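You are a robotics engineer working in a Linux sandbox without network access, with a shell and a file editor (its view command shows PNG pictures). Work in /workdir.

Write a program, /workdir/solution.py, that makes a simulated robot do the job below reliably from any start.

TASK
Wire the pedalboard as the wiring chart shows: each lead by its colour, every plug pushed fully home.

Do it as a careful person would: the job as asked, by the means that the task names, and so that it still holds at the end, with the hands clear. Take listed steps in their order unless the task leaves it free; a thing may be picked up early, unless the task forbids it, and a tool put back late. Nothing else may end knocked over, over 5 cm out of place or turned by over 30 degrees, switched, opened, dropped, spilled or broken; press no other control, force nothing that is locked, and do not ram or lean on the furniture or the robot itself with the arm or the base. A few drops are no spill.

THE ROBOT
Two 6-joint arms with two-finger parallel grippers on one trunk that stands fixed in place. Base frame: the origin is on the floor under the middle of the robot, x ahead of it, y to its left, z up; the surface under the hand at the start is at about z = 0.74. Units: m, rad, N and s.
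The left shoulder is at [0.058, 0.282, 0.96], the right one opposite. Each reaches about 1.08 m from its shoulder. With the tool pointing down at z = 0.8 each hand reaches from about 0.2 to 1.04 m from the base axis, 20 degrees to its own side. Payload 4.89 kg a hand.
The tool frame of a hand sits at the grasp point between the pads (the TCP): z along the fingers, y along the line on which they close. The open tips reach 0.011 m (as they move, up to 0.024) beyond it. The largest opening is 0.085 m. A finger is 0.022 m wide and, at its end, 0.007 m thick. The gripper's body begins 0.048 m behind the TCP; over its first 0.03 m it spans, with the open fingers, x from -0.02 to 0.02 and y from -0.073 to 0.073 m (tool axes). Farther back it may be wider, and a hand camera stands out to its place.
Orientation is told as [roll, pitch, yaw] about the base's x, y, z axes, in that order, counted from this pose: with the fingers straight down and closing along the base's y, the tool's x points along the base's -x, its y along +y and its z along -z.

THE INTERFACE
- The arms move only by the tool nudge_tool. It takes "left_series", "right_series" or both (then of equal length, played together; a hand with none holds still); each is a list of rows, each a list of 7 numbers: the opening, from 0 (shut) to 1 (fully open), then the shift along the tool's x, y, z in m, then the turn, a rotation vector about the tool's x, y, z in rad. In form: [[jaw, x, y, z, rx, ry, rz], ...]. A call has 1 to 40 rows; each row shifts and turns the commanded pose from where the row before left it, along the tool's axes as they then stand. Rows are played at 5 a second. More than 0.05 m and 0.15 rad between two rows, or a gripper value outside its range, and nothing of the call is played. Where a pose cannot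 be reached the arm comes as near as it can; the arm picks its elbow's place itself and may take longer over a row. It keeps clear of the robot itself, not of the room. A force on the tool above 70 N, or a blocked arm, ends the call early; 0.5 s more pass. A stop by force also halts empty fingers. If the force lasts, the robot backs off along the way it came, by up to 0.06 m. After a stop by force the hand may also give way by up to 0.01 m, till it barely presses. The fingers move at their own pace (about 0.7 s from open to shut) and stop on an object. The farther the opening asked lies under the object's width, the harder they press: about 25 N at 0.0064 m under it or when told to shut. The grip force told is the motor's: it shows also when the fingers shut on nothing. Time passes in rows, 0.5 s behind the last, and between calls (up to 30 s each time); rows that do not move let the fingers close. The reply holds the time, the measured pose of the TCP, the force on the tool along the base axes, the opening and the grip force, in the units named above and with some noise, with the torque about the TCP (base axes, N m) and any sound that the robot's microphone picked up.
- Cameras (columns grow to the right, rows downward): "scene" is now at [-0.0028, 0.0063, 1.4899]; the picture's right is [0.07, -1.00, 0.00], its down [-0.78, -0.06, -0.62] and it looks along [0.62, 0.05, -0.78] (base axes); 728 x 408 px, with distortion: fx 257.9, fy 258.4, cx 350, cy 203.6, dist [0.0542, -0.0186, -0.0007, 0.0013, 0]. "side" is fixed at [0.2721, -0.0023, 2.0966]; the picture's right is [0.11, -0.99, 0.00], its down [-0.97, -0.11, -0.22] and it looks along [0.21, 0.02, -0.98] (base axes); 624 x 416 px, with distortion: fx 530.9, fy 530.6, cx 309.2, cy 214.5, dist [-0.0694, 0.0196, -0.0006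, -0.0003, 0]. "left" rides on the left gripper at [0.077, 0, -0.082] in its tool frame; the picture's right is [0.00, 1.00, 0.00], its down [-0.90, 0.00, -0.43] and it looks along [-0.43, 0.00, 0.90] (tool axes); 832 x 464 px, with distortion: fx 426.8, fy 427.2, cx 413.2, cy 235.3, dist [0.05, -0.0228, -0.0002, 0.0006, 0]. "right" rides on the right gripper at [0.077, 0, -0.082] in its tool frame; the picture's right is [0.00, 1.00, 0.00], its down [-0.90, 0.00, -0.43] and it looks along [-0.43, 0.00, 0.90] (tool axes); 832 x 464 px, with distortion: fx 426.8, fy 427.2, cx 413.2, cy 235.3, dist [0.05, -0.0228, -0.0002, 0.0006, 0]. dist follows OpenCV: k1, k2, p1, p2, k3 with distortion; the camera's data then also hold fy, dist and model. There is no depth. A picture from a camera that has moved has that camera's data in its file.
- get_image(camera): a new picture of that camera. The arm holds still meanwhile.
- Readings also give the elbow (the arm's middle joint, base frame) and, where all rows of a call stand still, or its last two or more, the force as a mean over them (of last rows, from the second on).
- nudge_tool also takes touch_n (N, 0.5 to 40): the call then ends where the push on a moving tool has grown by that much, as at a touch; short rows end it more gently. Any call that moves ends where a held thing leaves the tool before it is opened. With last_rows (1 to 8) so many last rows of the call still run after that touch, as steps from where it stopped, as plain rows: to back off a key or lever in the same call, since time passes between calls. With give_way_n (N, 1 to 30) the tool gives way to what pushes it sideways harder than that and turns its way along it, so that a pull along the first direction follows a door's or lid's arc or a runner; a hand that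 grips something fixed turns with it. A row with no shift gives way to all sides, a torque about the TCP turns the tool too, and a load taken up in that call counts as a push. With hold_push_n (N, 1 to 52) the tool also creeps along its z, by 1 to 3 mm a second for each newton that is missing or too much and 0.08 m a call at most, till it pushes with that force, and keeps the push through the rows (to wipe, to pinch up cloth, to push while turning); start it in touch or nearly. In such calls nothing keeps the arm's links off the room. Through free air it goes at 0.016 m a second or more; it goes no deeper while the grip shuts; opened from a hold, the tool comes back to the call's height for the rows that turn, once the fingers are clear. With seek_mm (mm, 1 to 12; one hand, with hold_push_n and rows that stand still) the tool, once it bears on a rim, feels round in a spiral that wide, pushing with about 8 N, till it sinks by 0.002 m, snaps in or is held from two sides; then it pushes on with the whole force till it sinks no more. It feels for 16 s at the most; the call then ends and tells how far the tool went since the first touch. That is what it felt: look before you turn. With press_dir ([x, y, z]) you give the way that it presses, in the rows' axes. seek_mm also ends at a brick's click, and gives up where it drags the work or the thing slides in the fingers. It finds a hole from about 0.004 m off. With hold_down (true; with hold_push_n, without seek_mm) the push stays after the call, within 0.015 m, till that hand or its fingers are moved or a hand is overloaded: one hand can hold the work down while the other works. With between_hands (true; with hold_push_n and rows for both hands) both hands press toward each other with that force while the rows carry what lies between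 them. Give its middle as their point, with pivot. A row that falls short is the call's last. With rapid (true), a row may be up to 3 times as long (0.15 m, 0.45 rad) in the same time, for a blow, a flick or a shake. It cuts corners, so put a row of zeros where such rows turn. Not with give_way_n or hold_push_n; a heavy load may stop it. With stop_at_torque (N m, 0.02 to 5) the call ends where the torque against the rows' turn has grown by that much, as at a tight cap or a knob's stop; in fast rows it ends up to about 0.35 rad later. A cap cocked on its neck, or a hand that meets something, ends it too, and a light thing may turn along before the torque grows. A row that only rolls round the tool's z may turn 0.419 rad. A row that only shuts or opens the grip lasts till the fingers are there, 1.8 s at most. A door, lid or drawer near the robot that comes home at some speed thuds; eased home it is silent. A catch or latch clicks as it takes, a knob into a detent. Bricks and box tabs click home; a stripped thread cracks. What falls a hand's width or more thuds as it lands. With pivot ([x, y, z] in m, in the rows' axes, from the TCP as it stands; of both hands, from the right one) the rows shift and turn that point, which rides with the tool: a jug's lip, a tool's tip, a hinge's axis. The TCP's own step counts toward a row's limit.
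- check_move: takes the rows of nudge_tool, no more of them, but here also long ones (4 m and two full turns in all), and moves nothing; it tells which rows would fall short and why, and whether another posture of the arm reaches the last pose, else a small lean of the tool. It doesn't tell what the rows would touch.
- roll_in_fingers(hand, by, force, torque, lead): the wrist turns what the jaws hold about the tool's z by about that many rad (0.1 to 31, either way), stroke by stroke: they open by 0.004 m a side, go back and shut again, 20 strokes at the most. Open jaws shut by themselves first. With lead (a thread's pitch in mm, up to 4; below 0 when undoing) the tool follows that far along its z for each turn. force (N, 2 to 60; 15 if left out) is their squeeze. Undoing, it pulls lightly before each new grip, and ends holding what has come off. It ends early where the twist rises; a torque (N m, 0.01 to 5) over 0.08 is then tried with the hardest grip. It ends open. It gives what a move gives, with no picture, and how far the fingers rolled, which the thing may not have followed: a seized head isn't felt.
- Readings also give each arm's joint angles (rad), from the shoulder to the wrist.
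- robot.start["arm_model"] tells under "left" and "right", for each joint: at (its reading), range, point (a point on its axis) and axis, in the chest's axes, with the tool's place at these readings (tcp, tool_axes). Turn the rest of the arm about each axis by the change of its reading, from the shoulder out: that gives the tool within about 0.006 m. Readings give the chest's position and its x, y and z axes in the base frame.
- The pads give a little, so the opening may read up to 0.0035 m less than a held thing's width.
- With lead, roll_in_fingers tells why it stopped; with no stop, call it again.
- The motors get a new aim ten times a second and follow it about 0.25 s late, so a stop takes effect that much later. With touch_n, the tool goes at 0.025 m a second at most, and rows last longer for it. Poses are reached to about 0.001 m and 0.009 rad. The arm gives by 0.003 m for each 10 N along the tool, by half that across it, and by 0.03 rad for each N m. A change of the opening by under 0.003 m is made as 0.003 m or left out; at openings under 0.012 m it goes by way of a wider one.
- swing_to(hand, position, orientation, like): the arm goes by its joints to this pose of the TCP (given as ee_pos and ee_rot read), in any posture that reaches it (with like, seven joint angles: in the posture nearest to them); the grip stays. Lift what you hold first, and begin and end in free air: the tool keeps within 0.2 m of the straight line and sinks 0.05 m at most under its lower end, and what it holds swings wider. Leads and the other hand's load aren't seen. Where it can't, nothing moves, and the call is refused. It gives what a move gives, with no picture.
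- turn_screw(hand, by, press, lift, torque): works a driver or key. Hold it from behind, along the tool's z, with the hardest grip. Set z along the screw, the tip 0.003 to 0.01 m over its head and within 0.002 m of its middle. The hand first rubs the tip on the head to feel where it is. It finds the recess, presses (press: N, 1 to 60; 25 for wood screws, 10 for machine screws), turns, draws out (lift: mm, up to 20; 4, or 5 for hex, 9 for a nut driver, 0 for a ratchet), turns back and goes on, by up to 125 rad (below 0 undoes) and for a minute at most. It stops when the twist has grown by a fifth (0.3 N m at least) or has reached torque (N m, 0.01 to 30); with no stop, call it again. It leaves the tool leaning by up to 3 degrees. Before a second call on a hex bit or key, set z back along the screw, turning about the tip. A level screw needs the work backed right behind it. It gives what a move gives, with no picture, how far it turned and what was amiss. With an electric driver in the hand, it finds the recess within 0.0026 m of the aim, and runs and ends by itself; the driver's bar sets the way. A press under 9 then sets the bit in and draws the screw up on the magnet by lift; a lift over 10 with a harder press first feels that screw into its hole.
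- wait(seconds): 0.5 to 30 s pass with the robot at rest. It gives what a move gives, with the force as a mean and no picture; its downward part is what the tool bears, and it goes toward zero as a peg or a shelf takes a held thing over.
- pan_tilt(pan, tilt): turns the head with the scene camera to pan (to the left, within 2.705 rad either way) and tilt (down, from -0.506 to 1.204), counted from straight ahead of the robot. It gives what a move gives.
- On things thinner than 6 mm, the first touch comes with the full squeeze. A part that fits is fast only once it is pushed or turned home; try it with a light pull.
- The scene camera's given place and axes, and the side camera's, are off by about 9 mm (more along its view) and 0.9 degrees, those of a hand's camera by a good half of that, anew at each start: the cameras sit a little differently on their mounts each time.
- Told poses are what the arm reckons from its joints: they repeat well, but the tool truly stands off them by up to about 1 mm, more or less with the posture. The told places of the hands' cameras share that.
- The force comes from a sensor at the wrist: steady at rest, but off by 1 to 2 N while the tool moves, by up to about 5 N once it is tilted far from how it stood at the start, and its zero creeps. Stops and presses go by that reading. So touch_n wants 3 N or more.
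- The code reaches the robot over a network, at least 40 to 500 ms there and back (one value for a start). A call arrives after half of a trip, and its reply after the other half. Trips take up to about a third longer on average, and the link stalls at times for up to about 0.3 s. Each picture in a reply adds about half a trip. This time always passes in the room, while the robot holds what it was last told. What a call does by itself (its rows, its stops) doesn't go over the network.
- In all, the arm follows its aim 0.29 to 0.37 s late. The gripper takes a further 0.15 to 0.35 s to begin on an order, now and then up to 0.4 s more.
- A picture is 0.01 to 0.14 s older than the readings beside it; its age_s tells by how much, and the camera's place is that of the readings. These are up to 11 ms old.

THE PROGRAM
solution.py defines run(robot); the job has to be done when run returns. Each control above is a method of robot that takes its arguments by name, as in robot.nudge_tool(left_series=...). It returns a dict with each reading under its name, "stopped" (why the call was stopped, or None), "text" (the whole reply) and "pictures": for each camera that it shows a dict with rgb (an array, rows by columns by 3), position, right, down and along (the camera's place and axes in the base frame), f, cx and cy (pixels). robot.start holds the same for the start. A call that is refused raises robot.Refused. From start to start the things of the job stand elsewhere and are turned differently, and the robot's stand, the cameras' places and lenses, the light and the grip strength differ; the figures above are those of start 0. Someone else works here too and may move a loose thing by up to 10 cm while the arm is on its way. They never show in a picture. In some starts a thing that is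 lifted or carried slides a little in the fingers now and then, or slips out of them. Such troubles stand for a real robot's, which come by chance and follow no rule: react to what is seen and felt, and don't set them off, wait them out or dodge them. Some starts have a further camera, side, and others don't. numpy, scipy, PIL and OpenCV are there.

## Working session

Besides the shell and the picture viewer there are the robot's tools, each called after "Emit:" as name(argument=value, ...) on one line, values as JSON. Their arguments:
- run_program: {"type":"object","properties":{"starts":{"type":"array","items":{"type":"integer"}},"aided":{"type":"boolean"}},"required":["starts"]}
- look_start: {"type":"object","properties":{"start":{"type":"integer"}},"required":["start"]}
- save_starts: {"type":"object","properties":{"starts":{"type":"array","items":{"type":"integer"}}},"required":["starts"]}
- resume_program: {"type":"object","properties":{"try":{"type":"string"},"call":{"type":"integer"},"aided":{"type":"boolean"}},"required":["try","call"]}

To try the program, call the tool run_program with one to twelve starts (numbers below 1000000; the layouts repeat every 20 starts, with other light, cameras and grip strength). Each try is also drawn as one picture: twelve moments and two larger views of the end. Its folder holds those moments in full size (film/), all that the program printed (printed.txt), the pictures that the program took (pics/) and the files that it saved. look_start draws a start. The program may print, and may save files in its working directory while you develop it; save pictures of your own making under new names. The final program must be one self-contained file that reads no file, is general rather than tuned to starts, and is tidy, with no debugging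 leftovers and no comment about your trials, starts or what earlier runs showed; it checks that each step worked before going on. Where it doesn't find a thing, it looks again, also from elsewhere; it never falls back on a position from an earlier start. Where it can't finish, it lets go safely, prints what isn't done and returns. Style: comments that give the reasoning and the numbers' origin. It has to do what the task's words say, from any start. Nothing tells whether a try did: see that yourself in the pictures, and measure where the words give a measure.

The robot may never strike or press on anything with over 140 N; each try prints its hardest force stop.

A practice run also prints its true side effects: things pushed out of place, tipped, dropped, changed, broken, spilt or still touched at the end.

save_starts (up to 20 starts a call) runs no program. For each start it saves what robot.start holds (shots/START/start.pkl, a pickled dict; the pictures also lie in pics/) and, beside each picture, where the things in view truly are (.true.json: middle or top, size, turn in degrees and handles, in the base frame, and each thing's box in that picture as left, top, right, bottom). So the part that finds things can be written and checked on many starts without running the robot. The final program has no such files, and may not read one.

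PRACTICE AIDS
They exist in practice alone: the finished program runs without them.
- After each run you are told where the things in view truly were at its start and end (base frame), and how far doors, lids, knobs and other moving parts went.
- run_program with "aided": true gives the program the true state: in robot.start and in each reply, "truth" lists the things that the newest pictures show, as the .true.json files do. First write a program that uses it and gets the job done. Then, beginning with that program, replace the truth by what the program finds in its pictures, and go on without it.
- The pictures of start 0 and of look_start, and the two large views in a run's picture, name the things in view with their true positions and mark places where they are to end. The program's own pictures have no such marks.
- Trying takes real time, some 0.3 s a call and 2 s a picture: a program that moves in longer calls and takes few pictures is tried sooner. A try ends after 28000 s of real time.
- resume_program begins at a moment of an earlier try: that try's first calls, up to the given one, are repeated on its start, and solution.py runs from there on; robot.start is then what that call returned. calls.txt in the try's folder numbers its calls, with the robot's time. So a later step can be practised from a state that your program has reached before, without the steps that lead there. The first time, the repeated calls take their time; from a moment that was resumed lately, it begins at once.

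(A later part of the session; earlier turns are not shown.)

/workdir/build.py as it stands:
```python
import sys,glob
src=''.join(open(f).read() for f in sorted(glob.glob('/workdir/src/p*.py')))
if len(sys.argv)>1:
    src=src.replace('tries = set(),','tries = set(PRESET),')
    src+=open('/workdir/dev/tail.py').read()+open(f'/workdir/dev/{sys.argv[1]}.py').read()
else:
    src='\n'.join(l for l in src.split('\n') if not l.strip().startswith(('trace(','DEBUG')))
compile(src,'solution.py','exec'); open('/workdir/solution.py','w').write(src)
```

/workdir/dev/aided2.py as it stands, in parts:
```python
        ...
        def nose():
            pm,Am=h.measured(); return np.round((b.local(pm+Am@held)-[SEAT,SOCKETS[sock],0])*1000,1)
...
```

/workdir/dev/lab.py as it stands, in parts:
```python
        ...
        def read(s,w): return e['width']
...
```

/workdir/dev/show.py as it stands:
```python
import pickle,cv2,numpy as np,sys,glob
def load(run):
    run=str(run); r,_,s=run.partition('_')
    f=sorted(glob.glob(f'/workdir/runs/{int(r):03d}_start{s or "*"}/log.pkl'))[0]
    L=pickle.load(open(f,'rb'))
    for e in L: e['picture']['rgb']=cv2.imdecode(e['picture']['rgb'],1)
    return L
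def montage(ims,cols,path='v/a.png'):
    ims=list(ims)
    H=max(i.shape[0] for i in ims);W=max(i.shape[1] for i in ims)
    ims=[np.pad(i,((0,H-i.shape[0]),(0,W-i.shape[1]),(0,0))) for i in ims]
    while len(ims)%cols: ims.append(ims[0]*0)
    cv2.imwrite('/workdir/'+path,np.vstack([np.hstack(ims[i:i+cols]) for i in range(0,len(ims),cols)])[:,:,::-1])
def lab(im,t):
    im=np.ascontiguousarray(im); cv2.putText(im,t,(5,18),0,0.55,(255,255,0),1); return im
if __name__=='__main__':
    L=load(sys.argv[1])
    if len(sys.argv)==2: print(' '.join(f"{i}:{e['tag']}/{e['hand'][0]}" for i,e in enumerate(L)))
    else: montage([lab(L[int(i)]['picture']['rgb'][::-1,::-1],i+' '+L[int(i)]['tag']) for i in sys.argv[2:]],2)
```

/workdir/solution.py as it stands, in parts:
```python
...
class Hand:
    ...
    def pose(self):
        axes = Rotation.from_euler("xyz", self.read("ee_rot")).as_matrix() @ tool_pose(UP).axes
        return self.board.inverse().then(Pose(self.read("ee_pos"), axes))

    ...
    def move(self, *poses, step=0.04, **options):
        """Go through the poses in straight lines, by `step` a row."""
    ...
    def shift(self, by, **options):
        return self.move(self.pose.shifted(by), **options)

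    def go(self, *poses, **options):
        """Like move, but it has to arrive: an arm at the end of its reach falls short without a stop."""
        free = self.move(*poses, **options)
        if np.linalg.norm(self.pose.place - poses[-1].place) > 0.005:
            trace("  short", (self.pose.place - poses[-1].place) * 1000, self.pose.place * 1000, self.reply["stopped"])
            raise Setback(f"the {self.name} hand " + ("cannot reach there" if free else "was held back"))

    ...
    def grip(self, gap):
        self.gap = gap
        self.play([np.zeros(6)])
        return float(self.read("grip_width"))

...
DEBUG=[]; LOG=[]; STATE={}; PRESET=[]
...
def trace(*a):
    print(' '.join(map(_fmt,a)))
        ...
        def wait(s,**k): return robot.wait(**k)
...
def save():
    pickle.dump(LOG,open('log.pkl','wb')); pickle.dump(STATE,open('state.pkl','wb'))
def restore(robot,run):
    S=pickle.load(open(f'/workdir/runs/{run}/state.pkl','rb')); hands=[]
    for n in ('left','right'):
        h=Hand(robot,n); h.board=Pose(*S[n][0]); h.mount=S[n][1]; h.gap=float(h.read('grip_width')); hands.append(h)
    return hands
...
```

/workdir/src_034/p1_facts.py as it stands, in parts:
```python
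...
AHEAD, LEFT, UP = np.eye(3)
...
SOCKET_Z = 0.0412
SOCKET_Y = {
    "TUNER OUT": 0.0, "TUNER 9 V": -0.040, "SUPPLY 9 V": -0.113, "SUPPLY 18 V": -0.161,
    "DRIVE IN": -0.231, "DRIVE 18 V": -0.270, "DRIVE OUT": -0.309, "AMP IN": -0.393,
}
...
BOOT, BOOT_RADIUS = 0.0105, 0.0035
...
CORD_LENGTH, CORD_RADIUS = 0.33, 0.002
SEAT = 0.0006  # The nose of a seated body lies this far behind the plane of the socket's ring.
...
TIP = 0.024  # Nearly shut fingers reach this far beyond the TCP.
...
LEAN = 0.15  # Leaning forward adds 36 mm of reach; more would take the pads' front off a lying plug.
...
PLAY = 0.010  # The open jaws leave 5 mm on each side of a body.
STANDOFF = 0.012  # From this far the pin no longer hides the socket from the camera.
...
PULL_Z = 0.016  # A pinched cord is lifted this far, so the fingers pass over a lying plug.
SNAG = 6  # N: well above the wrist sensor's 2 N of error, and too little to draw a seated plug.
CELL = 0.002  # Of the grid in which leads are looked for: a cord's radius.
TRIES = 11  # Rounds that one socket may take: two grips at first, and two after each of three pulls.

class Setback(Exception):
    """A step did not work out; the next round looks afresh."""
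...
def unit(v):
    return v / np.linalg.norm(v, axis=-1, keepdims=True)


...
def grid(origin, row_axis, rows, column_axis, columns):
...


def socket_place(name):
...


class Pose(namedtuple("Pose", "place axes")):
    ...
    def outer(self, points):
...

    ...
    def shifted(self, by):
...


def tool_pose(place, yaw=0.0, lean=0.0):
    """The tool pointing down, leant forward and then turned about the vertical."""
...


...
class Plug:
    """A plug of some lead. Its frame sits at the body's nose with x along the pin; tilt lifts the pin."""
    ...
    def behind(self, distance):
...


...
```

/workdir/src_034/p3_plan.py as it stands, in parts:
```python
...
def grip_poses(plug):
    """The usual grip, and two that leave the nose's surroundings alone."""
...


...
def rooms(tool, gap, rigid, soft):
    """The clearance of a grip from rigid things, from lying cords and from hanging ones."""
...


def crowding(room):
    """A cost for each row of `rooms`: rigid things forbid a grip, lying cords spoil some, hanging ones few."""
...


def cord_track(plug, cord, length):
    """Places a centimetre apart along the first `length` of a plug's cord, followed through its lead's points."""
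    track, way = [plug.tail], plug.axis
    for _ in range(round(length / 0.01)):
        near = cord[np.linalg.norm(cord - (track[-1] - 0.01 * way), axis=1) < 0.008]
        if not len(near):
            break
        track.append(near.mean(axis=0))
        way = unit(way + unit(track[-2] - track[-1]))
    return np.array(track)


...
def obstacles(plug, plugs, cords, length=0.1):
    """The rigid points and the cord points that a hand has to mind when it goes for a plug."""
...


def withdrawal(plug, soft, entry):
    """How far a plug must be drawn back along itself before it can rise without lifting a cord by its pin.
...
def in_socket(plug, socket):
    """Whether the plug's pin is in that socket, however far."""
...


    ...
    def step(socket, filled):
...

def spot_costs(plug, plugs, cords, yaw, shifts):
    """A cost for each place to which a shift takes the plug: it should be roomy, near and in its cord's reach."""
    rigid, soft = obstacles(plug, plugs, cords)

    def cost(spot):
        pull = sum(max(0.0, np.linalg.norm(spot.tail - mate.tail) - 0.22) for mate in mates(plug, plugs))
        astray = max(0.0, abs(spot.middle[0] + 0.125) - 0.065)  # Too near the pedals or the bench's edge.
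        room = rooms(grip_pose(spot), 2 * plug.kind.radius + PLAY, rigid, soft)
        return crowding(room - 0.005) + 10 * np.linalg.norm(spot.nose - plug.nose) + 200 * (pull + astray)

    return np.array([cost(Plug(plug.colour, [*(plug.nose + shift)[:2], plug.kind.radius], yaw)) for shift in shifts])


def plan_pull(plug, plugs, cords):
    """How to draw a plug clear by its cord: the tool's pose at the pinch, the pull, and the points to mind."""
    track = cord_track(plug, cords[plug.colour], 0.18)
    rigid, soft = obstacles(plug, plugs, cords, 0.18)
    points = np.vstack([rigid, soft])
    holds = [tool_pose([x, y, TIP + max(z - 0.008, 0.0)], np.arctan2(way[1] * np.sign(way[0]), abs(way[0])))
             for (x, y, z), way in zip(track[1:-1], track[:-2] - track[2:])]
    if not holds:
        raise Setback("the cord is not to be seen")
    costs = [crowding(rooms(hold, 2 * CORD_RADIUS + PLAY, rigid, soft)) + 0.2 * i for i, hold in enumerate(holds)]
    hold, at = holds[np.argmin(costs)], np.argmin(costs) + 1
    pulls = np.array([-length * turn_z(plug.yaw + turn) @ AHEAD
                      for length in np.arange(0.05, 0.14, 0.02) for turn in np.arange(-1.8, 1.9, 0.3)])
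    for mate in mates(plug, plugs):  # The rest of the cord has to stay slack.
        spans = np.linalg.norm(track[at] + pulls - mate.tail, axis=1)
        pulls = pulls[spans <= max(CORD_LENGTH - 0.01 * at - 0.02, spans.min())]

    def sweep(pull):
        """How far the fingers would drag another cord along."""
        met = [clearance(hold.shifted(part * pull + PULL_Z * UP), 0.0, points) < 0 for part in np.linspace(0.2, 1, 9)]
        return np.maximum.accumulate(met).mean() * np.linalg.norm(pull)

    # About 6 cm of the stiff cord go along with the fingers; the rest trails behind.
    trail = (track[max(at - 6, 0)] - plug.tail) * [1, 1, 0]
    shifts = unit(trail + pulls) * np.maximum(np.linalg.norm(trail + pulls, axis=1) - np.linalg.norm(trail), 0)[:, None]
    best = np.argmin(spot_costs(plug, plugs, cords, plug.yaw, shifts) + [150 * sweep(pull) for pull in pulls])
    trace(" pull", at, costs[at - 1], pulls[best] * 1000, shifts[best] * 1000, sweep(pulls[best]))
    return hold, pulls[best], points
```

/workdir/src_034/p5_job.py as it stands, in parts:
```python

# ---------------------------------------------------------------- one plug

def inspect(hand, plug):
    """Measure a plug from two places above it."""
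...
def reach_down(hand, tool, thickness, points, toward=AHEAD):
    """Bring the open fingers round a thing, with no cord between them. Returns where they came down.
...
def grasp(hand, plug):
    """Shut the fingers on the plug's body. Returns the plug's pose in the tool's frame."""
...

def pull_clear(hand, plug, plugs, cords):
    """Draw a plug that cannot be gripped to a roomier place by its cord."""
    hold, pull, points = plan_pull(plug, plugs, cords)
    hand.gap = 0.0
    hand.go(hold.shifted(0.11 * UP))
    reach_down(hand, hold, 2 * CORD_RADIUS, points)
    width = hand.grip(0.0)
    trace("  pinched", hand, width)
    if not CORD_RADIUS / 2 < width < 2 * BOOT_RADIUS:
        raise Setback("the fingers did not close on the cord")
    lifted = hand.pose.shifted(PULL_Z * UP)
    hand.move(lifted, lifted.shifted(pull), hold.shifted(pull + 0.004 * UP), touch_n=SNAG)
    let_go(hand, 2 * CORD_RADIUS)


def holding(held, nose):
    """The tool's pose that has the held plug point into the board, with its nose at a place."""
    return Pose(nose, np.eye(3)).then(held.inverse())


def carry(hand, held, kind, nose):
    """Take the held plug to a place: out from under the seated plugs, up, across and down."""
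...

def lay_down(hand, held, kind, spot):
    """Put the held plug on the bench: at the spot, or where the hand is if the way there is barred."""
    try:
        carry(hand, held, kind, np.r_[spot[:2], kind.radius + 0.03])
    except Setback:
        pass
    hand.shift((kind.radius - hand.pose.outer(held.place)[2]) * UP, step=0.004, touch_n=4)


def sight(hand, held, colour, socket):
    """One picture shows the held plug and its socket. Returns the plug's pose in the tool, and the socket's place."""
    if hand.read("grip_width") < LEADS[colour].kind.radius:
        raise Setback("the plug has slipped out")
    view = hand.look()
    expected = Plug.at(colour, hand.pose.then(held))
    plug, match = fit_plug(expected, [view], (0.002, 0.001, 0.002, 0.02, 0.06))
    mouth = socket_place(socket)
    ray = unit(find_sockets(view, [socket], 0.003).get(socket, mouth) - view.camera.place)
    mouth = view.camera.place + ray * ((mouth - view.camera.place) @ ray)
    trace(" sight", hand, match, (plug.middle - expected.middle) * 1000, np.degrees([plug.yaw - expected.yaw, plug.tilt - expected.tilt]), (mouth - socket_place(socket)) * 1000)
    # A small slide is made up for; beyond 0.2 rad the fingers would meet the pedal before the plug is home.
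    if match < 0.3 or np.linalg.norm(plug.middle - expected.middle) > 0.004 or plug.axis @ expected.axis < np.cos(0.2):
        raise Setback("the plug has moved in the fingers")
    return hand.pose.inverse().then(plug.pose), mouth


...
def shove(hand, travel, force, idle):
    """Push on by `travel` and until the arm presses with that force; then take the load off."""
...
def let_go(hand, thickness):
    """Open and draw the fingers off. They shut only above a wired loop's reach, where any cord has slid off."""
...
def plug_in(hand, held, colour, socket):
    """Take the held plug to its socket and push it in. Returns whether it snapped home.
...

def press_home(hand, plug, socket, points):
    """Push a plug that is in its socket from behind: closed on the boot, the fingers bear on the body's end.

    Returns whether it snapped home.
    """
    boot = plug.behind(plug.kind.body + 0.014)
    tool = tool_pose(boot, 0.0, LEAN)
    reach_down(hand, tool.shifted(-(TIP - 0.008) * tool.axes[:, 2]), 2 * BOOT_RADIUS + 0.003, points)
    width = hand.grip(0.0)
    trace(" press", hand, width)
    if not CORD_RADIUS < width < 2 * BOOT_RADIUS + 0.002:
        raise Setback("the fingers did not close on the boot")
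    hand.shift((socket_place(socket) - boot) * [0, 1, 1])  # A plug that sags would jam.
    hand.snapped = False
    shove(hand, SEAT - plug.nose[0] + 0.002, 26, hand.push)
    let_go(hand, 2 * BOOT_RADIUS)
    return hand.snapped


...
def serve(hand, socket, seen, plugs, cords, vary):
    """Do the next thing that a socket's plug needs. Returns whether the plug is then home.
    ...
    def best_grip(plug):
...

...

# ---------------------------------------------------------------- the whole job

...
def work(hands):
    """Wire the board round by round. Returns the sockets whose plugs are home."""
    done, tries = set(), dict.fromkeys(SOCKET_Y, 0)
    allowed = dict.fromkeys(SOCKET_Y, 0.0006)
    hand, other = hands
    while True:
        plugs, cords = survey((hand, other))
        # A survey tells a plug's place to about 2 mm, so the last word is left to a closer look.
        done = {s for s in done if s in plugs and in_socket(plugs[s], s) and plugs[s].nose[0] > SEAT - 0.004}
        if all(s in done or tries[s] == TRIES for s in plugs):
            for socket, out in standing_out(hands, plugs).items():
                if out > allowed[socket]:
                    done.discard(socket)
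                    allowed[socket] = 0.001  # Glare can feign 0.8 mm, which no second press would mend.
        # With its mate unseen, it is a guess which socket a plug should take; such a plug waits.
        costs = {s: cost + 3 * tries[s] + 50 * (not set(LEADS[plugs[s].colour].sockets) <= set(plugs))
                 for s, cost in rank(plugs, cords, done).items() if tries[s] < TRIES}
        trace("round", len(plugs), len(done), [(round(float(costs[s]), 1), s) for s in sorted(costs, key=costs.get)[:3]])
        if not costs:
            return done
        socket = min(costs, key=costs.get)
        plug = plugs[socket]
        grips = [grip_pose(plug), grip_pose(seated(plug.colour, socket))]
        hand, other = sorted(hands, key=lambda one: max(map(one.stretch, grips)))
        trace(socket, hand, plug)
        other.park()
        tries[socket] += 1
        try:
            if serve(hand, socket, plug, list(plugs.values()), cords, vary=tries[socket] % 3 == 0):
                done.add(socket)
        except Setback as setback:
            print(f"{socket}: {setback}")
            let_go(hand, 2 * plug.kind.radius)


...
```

Emit:
resume_program(try="034_start93466", call=495)

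```text
start 93466: the program ran to its end; ended at 902 s after 37 calls; force stops 0; side effects: pb red lead a is still touched; pb blue lead is still touched; picture: runs/035_start93466/film.png
truly, at the start (base frame, m): yellow lead middle [0.618, 0.361, 0.743]; yellow plug middle [0.726, 0.419, 0.746], turned -91.0 degrees; yellow plug middle [0.724, 0.299, 0.746], turned -91.0 degrees; red lead middle [0.541, -0.027, 0.744]; red plug middle [0.625, 0.072, 0.747], turned -67.0 degrees; red plug middle [0.672, -0.036, 0.747], turned -69.0 degrees; white lead middle [0.618, -0.021, 0.743]; white plug middle [0.731, 0.026, 0.746], turned -96.0 degrees; white plug middle [0.717, -0.091, 0.746], turned -95.0 degrees; blue lead middle [0.638, -0.285, 0.743]; blue plug middle [0.722, -0.184, 0.747], turned -67.0 degrees; blue plug middle [0.768, -0.295, 0.747], turned -67.0 degrees
truly, at the end (base frame, m): yellow lead middle [0.665, 0.192, 0.762]; yellow plug middle [0.77, 0.157, 0.781], turned -90.0 degrees; red lead middle [0.646, -0.024, 0.755]; red plug middle [0.718, -0.115, 0.747], turned -97.0 degrees; red plug middle [0.776, 0.039, 0.781], turned -90.0 degrees; white lead middle [0.666, 0.048, 0.762]; white plug middle [0.77, 0.109, 0.781], turned -90.0 degrees; white plug middle [0.77, 0.0, 0.781], turned -90.0 degrees; blue lead middle [0.671, -0.061, 0.76]; blue plug middle [0.776, -0.039, 0.781], turned -90.0 degrees; blue plug middle [0.776, -0.123, 0.781], turned -89.0 degrees; wiring chart middle [1.009, 0.074, 0.885], turned -89.0 degrees; flannel middle [0.718, -0.652, 0.764], its own corners [[0.757, -0.652, 0.741], [0.712, -0.742, 0.741], [0.688, -0.685, 0.741], [0.706, -0.507, 0.741]], 23% lying open
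  matches r[0.78, 0.75, 0.01] y[0.78, 0.78] w[0.84, 0.84, 0.31] b[0.88, 0.83]
 inspect l@890 r[ -57.8 -374.1    6.7] y-11.0 t-7.6 0.834
tool [ -73.7 -371.    27.8]
  entry [8. 4. 0.] 5.037
   at [ -73.3 -370.5   44.5] [-0.4 -0.6  0.6] None
   at [ -73.3 -370.4   44.6] [-0.2  0.1  0.5] None
   at [ -73.8 -371.1   37.6] [-0.8  0.2  1.3] stopped in row 7 (left hand): the force on the tool changed by as much as was asked; the commanded pose now lies on the row's line, as far along as the tool got
something is under the fingers
```

```bash
cd /workdir; cat > /tmp/c.py <<'E'
exec(open('/workdir/dev/lab.py').read())
L=load('35')
montage([lab(cv2.resize(e['picture']['rgb'][::-1,::-1][:330,180:660],None,fx=1.3,fy=1.3),f"{e['tag']} {e['hand']}") for e in L[-4:]],2)
E
python3 /tmp/c.py
```

```text
(no output)
```

View /workdir/v/a.png

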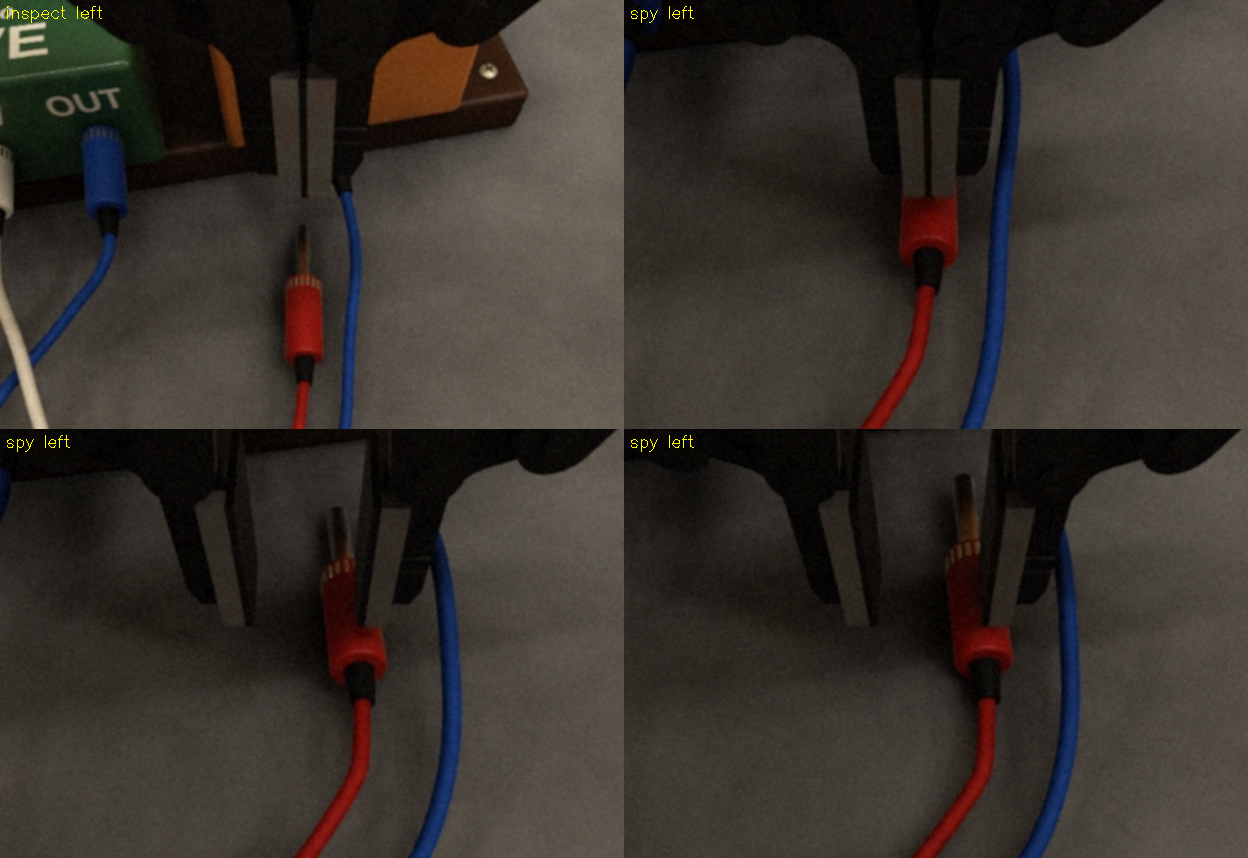

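```bash
cd /workdir; python3 - <<'E'
p='/workdir/src/p5_job.py'; s=open(p).read()
def cut(s,a,b):
    i=s.index(a); j=s.index(b,i); return s[:i]+s[j:], s[i:j]
s,_=cut(s,'def pull_clear','def holding')
s,_=cut(s,'def lay_down','def sight')
s,_=cut(s,'def press_home','# ---------------------------------------------------------------- the whole job')
s=s.replace('''def sight(''','''def lay_down(hand, held, seen, plugs, cords):
    """Put the held plug on the bench: at a roomy spot nearby, or where the hand is if the way there is barred."""
    span = np.arange(-0.12, 0.121, 0.015)
    shifts = grid(np.zeros(3), AHEAD, span, LEFT, span).reshape(-1, 3)
    here = hand.pose.outer(held.place)
    x, y, _ = here + shifts[spot_costs(seen, plugs, cords, here, 0.0, shifts).argmin()]
    try:
        carry(hand, held, seen.kind, np.array([x, y, seen.kind.radius + 0.03]))
    except Setback:
        pass
    hand.shift((seen.kind.radius - hand.pose.outer(held.place)[2]) * UP, step=0.004, touch_n=4)


def sight(''')
s=s.replace('# ---------------------------------------------------------------- the whole job','''# ---------------------------------------------------------------- a round's step
# Each takes the plug as the survey saw it, and returns whether the plug is then home.

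def wire(hand, socket, seen, plugs, cords):
    """Pick a loose plug up and plug it in."""
    rigid, soft = obstacles(seen, plugs, cords)
    plug = inspect(hand, seen)
    tool, _ = best_grip(plug, rigid, soft)
    toward = unit(socket_place(socket) - plug.nose)
    entry = reach_down(hand, tool, 2 * plug.kind.radius, np.vstack([rigid, soft]), toward)
    held = grasp(hand, plug)
    try:
        trace("  withdraw", withdrawal(plug, soft, entry) * 1000)
        hand.shift(0.004 * UP - withdrawal(plug, soft, entry) * plug.axis, touch_n=SNAG)
        return plug_in(hand, held, plug.colour, socket)
    except Setback:
        if hand.grip(0.0) > plug.kind.radius / 2:
            lay_down(hand, held, seen, plugs, cords)
        raise


def pull_clear(hand, _socket, seen, plugs, cords):
    """Draw a plug that cannot be gripped to a roomier place by its cord."""
    hold, pull, points = plan_pull(seen, plugs, cords)
    hand.gap = 0.0
    hand.go(hold.shifted(0.11 * UP))
    reach_down(hand, hold, 2 * CORD_RADIUS, points)
    width = hand.grip(0.0)
    trace("  pinched", hand, width)
    if not CORD_RADIUS / 2 < width < 2 * BOOT_RADIUS:
        raise Setback("the fingers did not close on the cord")
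    lifted = hand.pose.shifted(PULL_Z * UP)
    hand.move(lifted, lifted.shifted(pull), hold.shifted(pull + 0.004 * UP), touch_n=SNAG)
    let_go(hand, 2 * CORD_RADIUS)
    return False


def press_home(hand, socket, seen, plugs, cords):
    """Push a plug that is in its socket from behind: closed on the boot, the fingers bear on the body's end."""
    plug = inspect(hand, seen)
    boot = plug.behind(plug.kind.body + 0.014)
    tool = tool_pose(boot, 0.0, LEAN)
    points = np.vstack(obstacles(seen, plugs, cords))
    reach_down(hand, tool.shifted(-(TIP - 0.008) * tool.axes[:, 2]), 2 * BOOT_RADIUS + 0.003, points)
    width = hand.grip(0.0)
    trace(" press", hand, width)
    if not CORD_RADIUS < width < 2 * BOOT_RADIUS + 0.002:
        raise Setback("the fingers did not close on the boot")
    hand.shift((socket_place(socket) - boot) * [0, 1, 1])  # A plug that sags would jam.
    hand.snapped = False
    shove(hand, SEAT - plug.nose[0] + 0.002, 26, hand.push)
    let_go(hand, 2 * BOOT_RADIUS)
    return hand.snapped or plug.nose[0] > SEAT - 0.0015  # The snap comes 1 mm before the stop: none was left.


def take_out(hand, _socket, seen, plugs, cords):
    """Draw a plug out of a socket and put it down right there: farther back the fingers could snag a wired loop."""
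    rigid, soft = obstacles(seen, plugs, cords)
    plug = inspect(hand, seen)
    tool, _ = best_grip(plug, rigid, soft)
    reach_down(hand, tool, 2 * plug.kind.radius, np.vstack([rigid, soft]))
    grasp(hand, plug)
    hand.shift(-(plug.kind.pin + STANDOFF) * AHEAD, step=0.003)
    hand.shift((plug.kind.radius - SOCKET_Z) * UP, step=0.004, touch_n=4)
    let_go(hand, 2 * plug.kind.radius)
    return False


def next_step(socket, seen, plugs, cords, earlier):
    """The step that a plug needs. One that was taken twice running gives way to its alternative."""
    _, room = best_grip(seen, *obstacles(seen, plugs, cords))
    if in_socket(seen, socket):
        first, second = press_home, take_out  # A cord may be caught between the plug and the pedal.
    elif any(in_socket(seen, other) for other in SOCKET_Y):
        return take_out
    elif room[0] < -0.001:
        return pull_clear
    elif room[1] < -0.0085 or crowding(room) > 14.5:
        first, second = pull_clear, wire  # A cord lies on the body, or cords (13.6 at most) and a plug crowd it.
    else:
        first, second = wire, pull_clear
    return second if earlier[-2:] == [first, first] else first


# ---------------------------------------------------------------- the whole job''')
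s=s.replace("done, tries = set(), dict.fromkeys(SOCKET_Y, 0)\n","done = set()\n    steps = {socket: [] for socket in SOCKET_Y}\n")
s=s.replace("tries[s] == TRIES","len(steps[s]) == TRIES").replace("3 * tries[s]","3 * len(steps[s])").replace("if tries[s] < TRIES","if len(steps[s]) < TRIES")
s=s.replace('''        tries[socket] += 1
        try:
            if serve(hand, socket, plug, list(plugs.values()), cords, vary=tries[socket] % 3 == 0):
''','''        step = next_step(socket, plug, list(plugs.values()), cords, steps[socket])
        steps[socket].append(step)
        try:
            if step(hand, socket, plug, list(plugs.values()), cords):
''')
s=s.replace("# ---------------------------------------------------------------- one plug","# ---------------------------------------------------------------- handling a plug")
open(p,'w').write(s)

p='/workdir/src/p3_plan.py'; s=open(p).read()
s=s.replace('''def cord_track(''','''def best_grip(plug, rigid, soft):
    """The least crowded grip, rather the usual one, and its rooms."""
    tools = grip_poses(plug)
    room = np.array([rooms(tool, 2 * plug.kind.radius + PLAY, rigid, soft) for tool in tools])
    best = np.argmin(crowding(room) + 0.5 * np.arange(len(tools)))
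    trace("  rooms", best, *(room * 1000).clip(max=99).round().astype(int))
    return tools[best], room[best]


def cord_track(''')
s=s.replace('''def spot_costs(plug, plugs, cords, yaw, shifts):
    """A cost for each place to which a shift takes the plug: it should be roomy, near and in its cord's reach."""''','''def spot_costs(plug, plugs, cords, nose, yaw, shifts):
    """A cost for each place to which a shift takes the plug's nose: it should be roomy, near and in the cord's reach."""''')
s=s.replace('''    def cost(spot):
''','''    def cost(shift):
        spot = Plug(plug.colour, [*(nose + shift)[:2], plug.kind.radius], yaw)
''')
s=s.replace("10 * np.linalg.norm(spot.nose - plug.nose)","10 * np.linalg.norm(shift)")
s=s.replace("    return np.array([cost(Plug(plug.colour, [*(plug.nose + shift)[:2], plug.kind.radius], yaw)) for shift in shifts])","    return np.array([cost(shift) for shift in shifts])")
s=s.replace("    best = np.argmin(spot_costs(plug, plugs, cords, plug.yaw, shifts) + [150 * sweep(pull) for pull in pulls])","    spots = spot_costs(plug, plugs, cords, plug.nose, plug.yaw, shifts)\n    best = np.argmin(spots + [150 * sweep(pull) for pull in pulls])")
s=s.replace("to which a shift takes the plug's nose: it should be roomy, near and in the cord's reach.","to which a shift takes the nose: it should be roomy, near and in the cord's reach.")
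open(p,'w').write(s)
p='/workdir/src/p1_facts.py'; s=open(p).read()
s=s.replace("TRIES = 11  # Rounds that one socket may take: two grips at first, and two after each of three pulls.","TRIES = 17  # Rounds that one socket may take: two grips at first, and two after each of five pulls.")
open(p,'w').write(s)
s=open('/workdir/build.py').read().replace("src.replace('tries = set(),','tries = set(PRESET),')","src.replace('    done = set()\\n','    done = set(PRESET)\\n')")
open('/workdir/build.py','w').write(s)
E
cat > dev/x8.py <<'E'
import io,contextlib
def run(robot):
    hands=restore(robot,'034_start93466'); PRESET.extend(s for s in SOCKET_Y if s!='TUNER OUT')
    buf=io.StringIO()
    try:
        with contextlib.redirect_stdout(buf):
            for h in hands: h.reply=robot.wait(seconds=0.5)
            print(len(work(hands)))
    finally:
        save(); open('trace.txt','w').write(buf.getvalue())
        print('\n'.join(l[:110] for l in buf.getvalue().split('\n') if not l.startswith(('  matches','  ready',' check','  entered',' inspect'))))
E
python3 build.py x8; grep -n "PRESET" solution.py; awk 'length>120' src/*.py | grep -v trace
```

```text
1133:    done = set(PRESET)
1181:DEBUG=[]; LOG=[]; STATE={}; PRESET=[]
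1214:    hands=restore(robot,'034_start93466'); PRESET.extend(s for s in SOCKET_Y if s!='TUNER OUT')
```

Emit:
resume_program(try="034_start93466", call=421)

```text
start 93466: the program ran to its end; ended at 826 s after 76 calls; force stops 0; side effects: none; picture: runs/036_start93466/film.png
truly, at the start (base frame, m): yellow lead middle [0.618, 0.361, 0.743]; yellow plug middle [0.726, 0.419, 0.746], turned -91.0 degrees; yellow plug middle [0.724, 0.299, 0.746], turned -91.0 degrees; red lead middle [0.541, -0.027, 0.744]; red plug middle [0.625, 0.072, 0.747], turned -67.0 degrees; red plug middle [0.672, -0.036, 0.747], turned -69.0 degrees; white lead middle [0.618, -0.021, 0.743]; white plug middle [0.731, 0.026, 0.746], turned -96.0 degrees; white plug middle [0.717, -0.091, 0.746], turned -95.0 degrees; blue lead middle [0.638, -0.285, 0.743]; blue plug middle [0.722, -0.184, 0.747], turned -67.0 degrees; blue plug middle [0.768, -0.295, 0.747], turned -67.0 degrees
truly, at the end (base frame, m): yellow lead middle [0.665, 0.192, 0.762]; yellow plug middle [0.77, 0.23, 0.781], turned -90.0 degrees; yellow plug middle [0.77, 0.157, 0.781], turned -90.0 degrees; red lead middle [0.679, 0.15, 0.767]; red plug middle [0.776, 0.27, 0.781], turned -90.0 degrees; red plug middle [0.776, 0.039, 0.781], turned -90.0 degrees; white lead middle [0.666, 0.046, 0.76]; white plug middle [0.77, 0.109, 0.781], turned -90.0 degrees; white plug middle [0.77, 0.0, 0.781], turned -90.0 degrees; blue lead middle [0.663, -0.067, 0.762]; blue plug middle [0.776, -0.039, 0.781], turned -90.0 degrees; blue plug middle [0.776, -0.123, 0.781], turned -90.0 degrees; wiring chart middle [1.009, 0.074, 0.885], turned -89.0 degrees
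round 8 7 [(9.0, 'TUNER OUT')]
TUNER OUT l@719 r[-206.9 -200.6    7. ] y113.2 t0.6
  rooms 0 [64  1  6] [64  0 12] [64 -4  4]
  rooms 0 [64  0  5] [64  0 14] [64 -3  6]
  entry [ 4. -0.  0.] 6.339
 pick l@747 0.014 27.7
  withdraw 37.67
 sight l@766 0.6172 [ 0.2 -1.   0.2] [0.2 0.8] [ 0.  0. -0.]
  shoved [-17.6   0.5  59.8] [-17.8   1.5   4.1] True 0.2817
round 8 8 []
8
```

Emit:
resume_program(try="034_start93466", call=454)

```text
start 93466: the program ran to its end; ended at 968 s after 121 calls; force stops 0; side effects: none; picture: runs/037_start93466/film.png
truly, at the start (base frame, m): yellow lead middle [0.618, 0.361, 0.743]; yellow plug middle [0.726, 0.419, 0.746], turned -91.0 degrees; yellow plug middle [0.724, 0.299, 0.746], turned -91.0 degrees; red lead middle [0.541, -0.027, 0.744]; red plug middle [0.625, 0.072, 0.747], turned -67.0 degrees; red plug middle [0.672, -0.036, 0.747], turned -69.0 degrees; white lead middle [0.618, -0.021, 0.743]; white plug middle [0.731, 0.026, 0.746], turned -96.0 degrees; white plug middle [0.717, -0.091, 0.746], turned -95.0 degrees; blue lead middle [0.638, -0.285, 0.743]; blue plug middle [0.722, -0.184, 0.747], turned -67.0 degrees; blue plug middle [0.768, -0.295, 0.747], turned -67.0 degrees
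truly, at the end (base frame, m): yellow lead middle [0.665, 0.191, 0.762]; yellow plug middle [0.77, 0.23, 0.781], turned -90.0 degrees; yellow plug middle [0.77, 0.157, 0.781], turned -90.0 degrees; red lead middle [0.696, 0.142, 0.785]; red plug middle [0.776, 0.27, 0.781], turned 90.0 degrees; red plug middle [0.776, 0.039, 0.781], turned -90.0 degrees; white lead middle [0.667, 0.048, 0.762]; white plug middle [0.77, 0.109, 0.781], turned -90.0 degrees; white plug middle [0.77, 0.0, 0.781], turned -90.0 degrees; blue lead middle [0.687, -0.028, 0.774]; blue plug middle [0.776, -0.039, 0.781], turned -90.0 degrees; blue plug middle [0.776, -0.123, 0.781], turned -90.0 degrees; wiring chart middle [1.009, 0.074, 0.885], turned -89.0 degrees
round 8 7 [(30.9, 'TUNER OUT')]
TUNER OUT l@784 r[ -34.  -325.4    6.9] y-16.8 t-0.6
  rooms 2 [ -9  47 -11] [ -5  46 -11] [  4  37 -11]
  rooms 2 [ -9  46 -11] [ -4  46 -11] [  5  37 -11]
  entry [ -8. -12.   0.] 5.995
 pick l@810 0.014 27.8
  withdraw 64.79
 sight l@831 0.63 [ 2.8 -2.   3.7] [-2.9 -2.1] [0. 0. 0.]
TUNER OUT: the plug has moved in the fingers
round 8 7 [(9.0, 'TUNER OUT')]
TUNER OUT l@865 r[-131.4  -27.8    5.2] y96.9 t-3.7
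  rooms 2 [ 35   0 -11] [ 35   6 -11] [35 11 -8]
  rooms 2 [ 33  -1 -11] [ 33   6 -11] [33 11 -8]
  entry [12. -0.  0.] 5.195
 pick l@892 0.014 28.0
  withdraw 41.82
 sight l@904 0.696 [ 0.9 -1.   1.1] [-0.6  2. ] [-0. -0.  0.]
  shoved [-35.2   0.8  58.6] [-13.4  -1.9   0.9] True 1.583
  shoved [-35.1   0.8  58.7] [-19.2  -1.6   2.2] True 1.683
round 8 8 []
8
```

```bash
cd /workdir; python3 build.py; awk 'length>120{print FNR": "length}' solution.py; grep -c "trace\|DEBUG\|PRESET" solution.py; cp solution.py final_038.py; cp -r src src_038; python3 -c "
for s in [520146,83586,961008,147772,632802,275323,808545,419269,56790,733131,394514,170056]: print(s%20,end=' ')"
```

```text
0
6 6 8 12 2 3 5 9 10 11 14 16 
```

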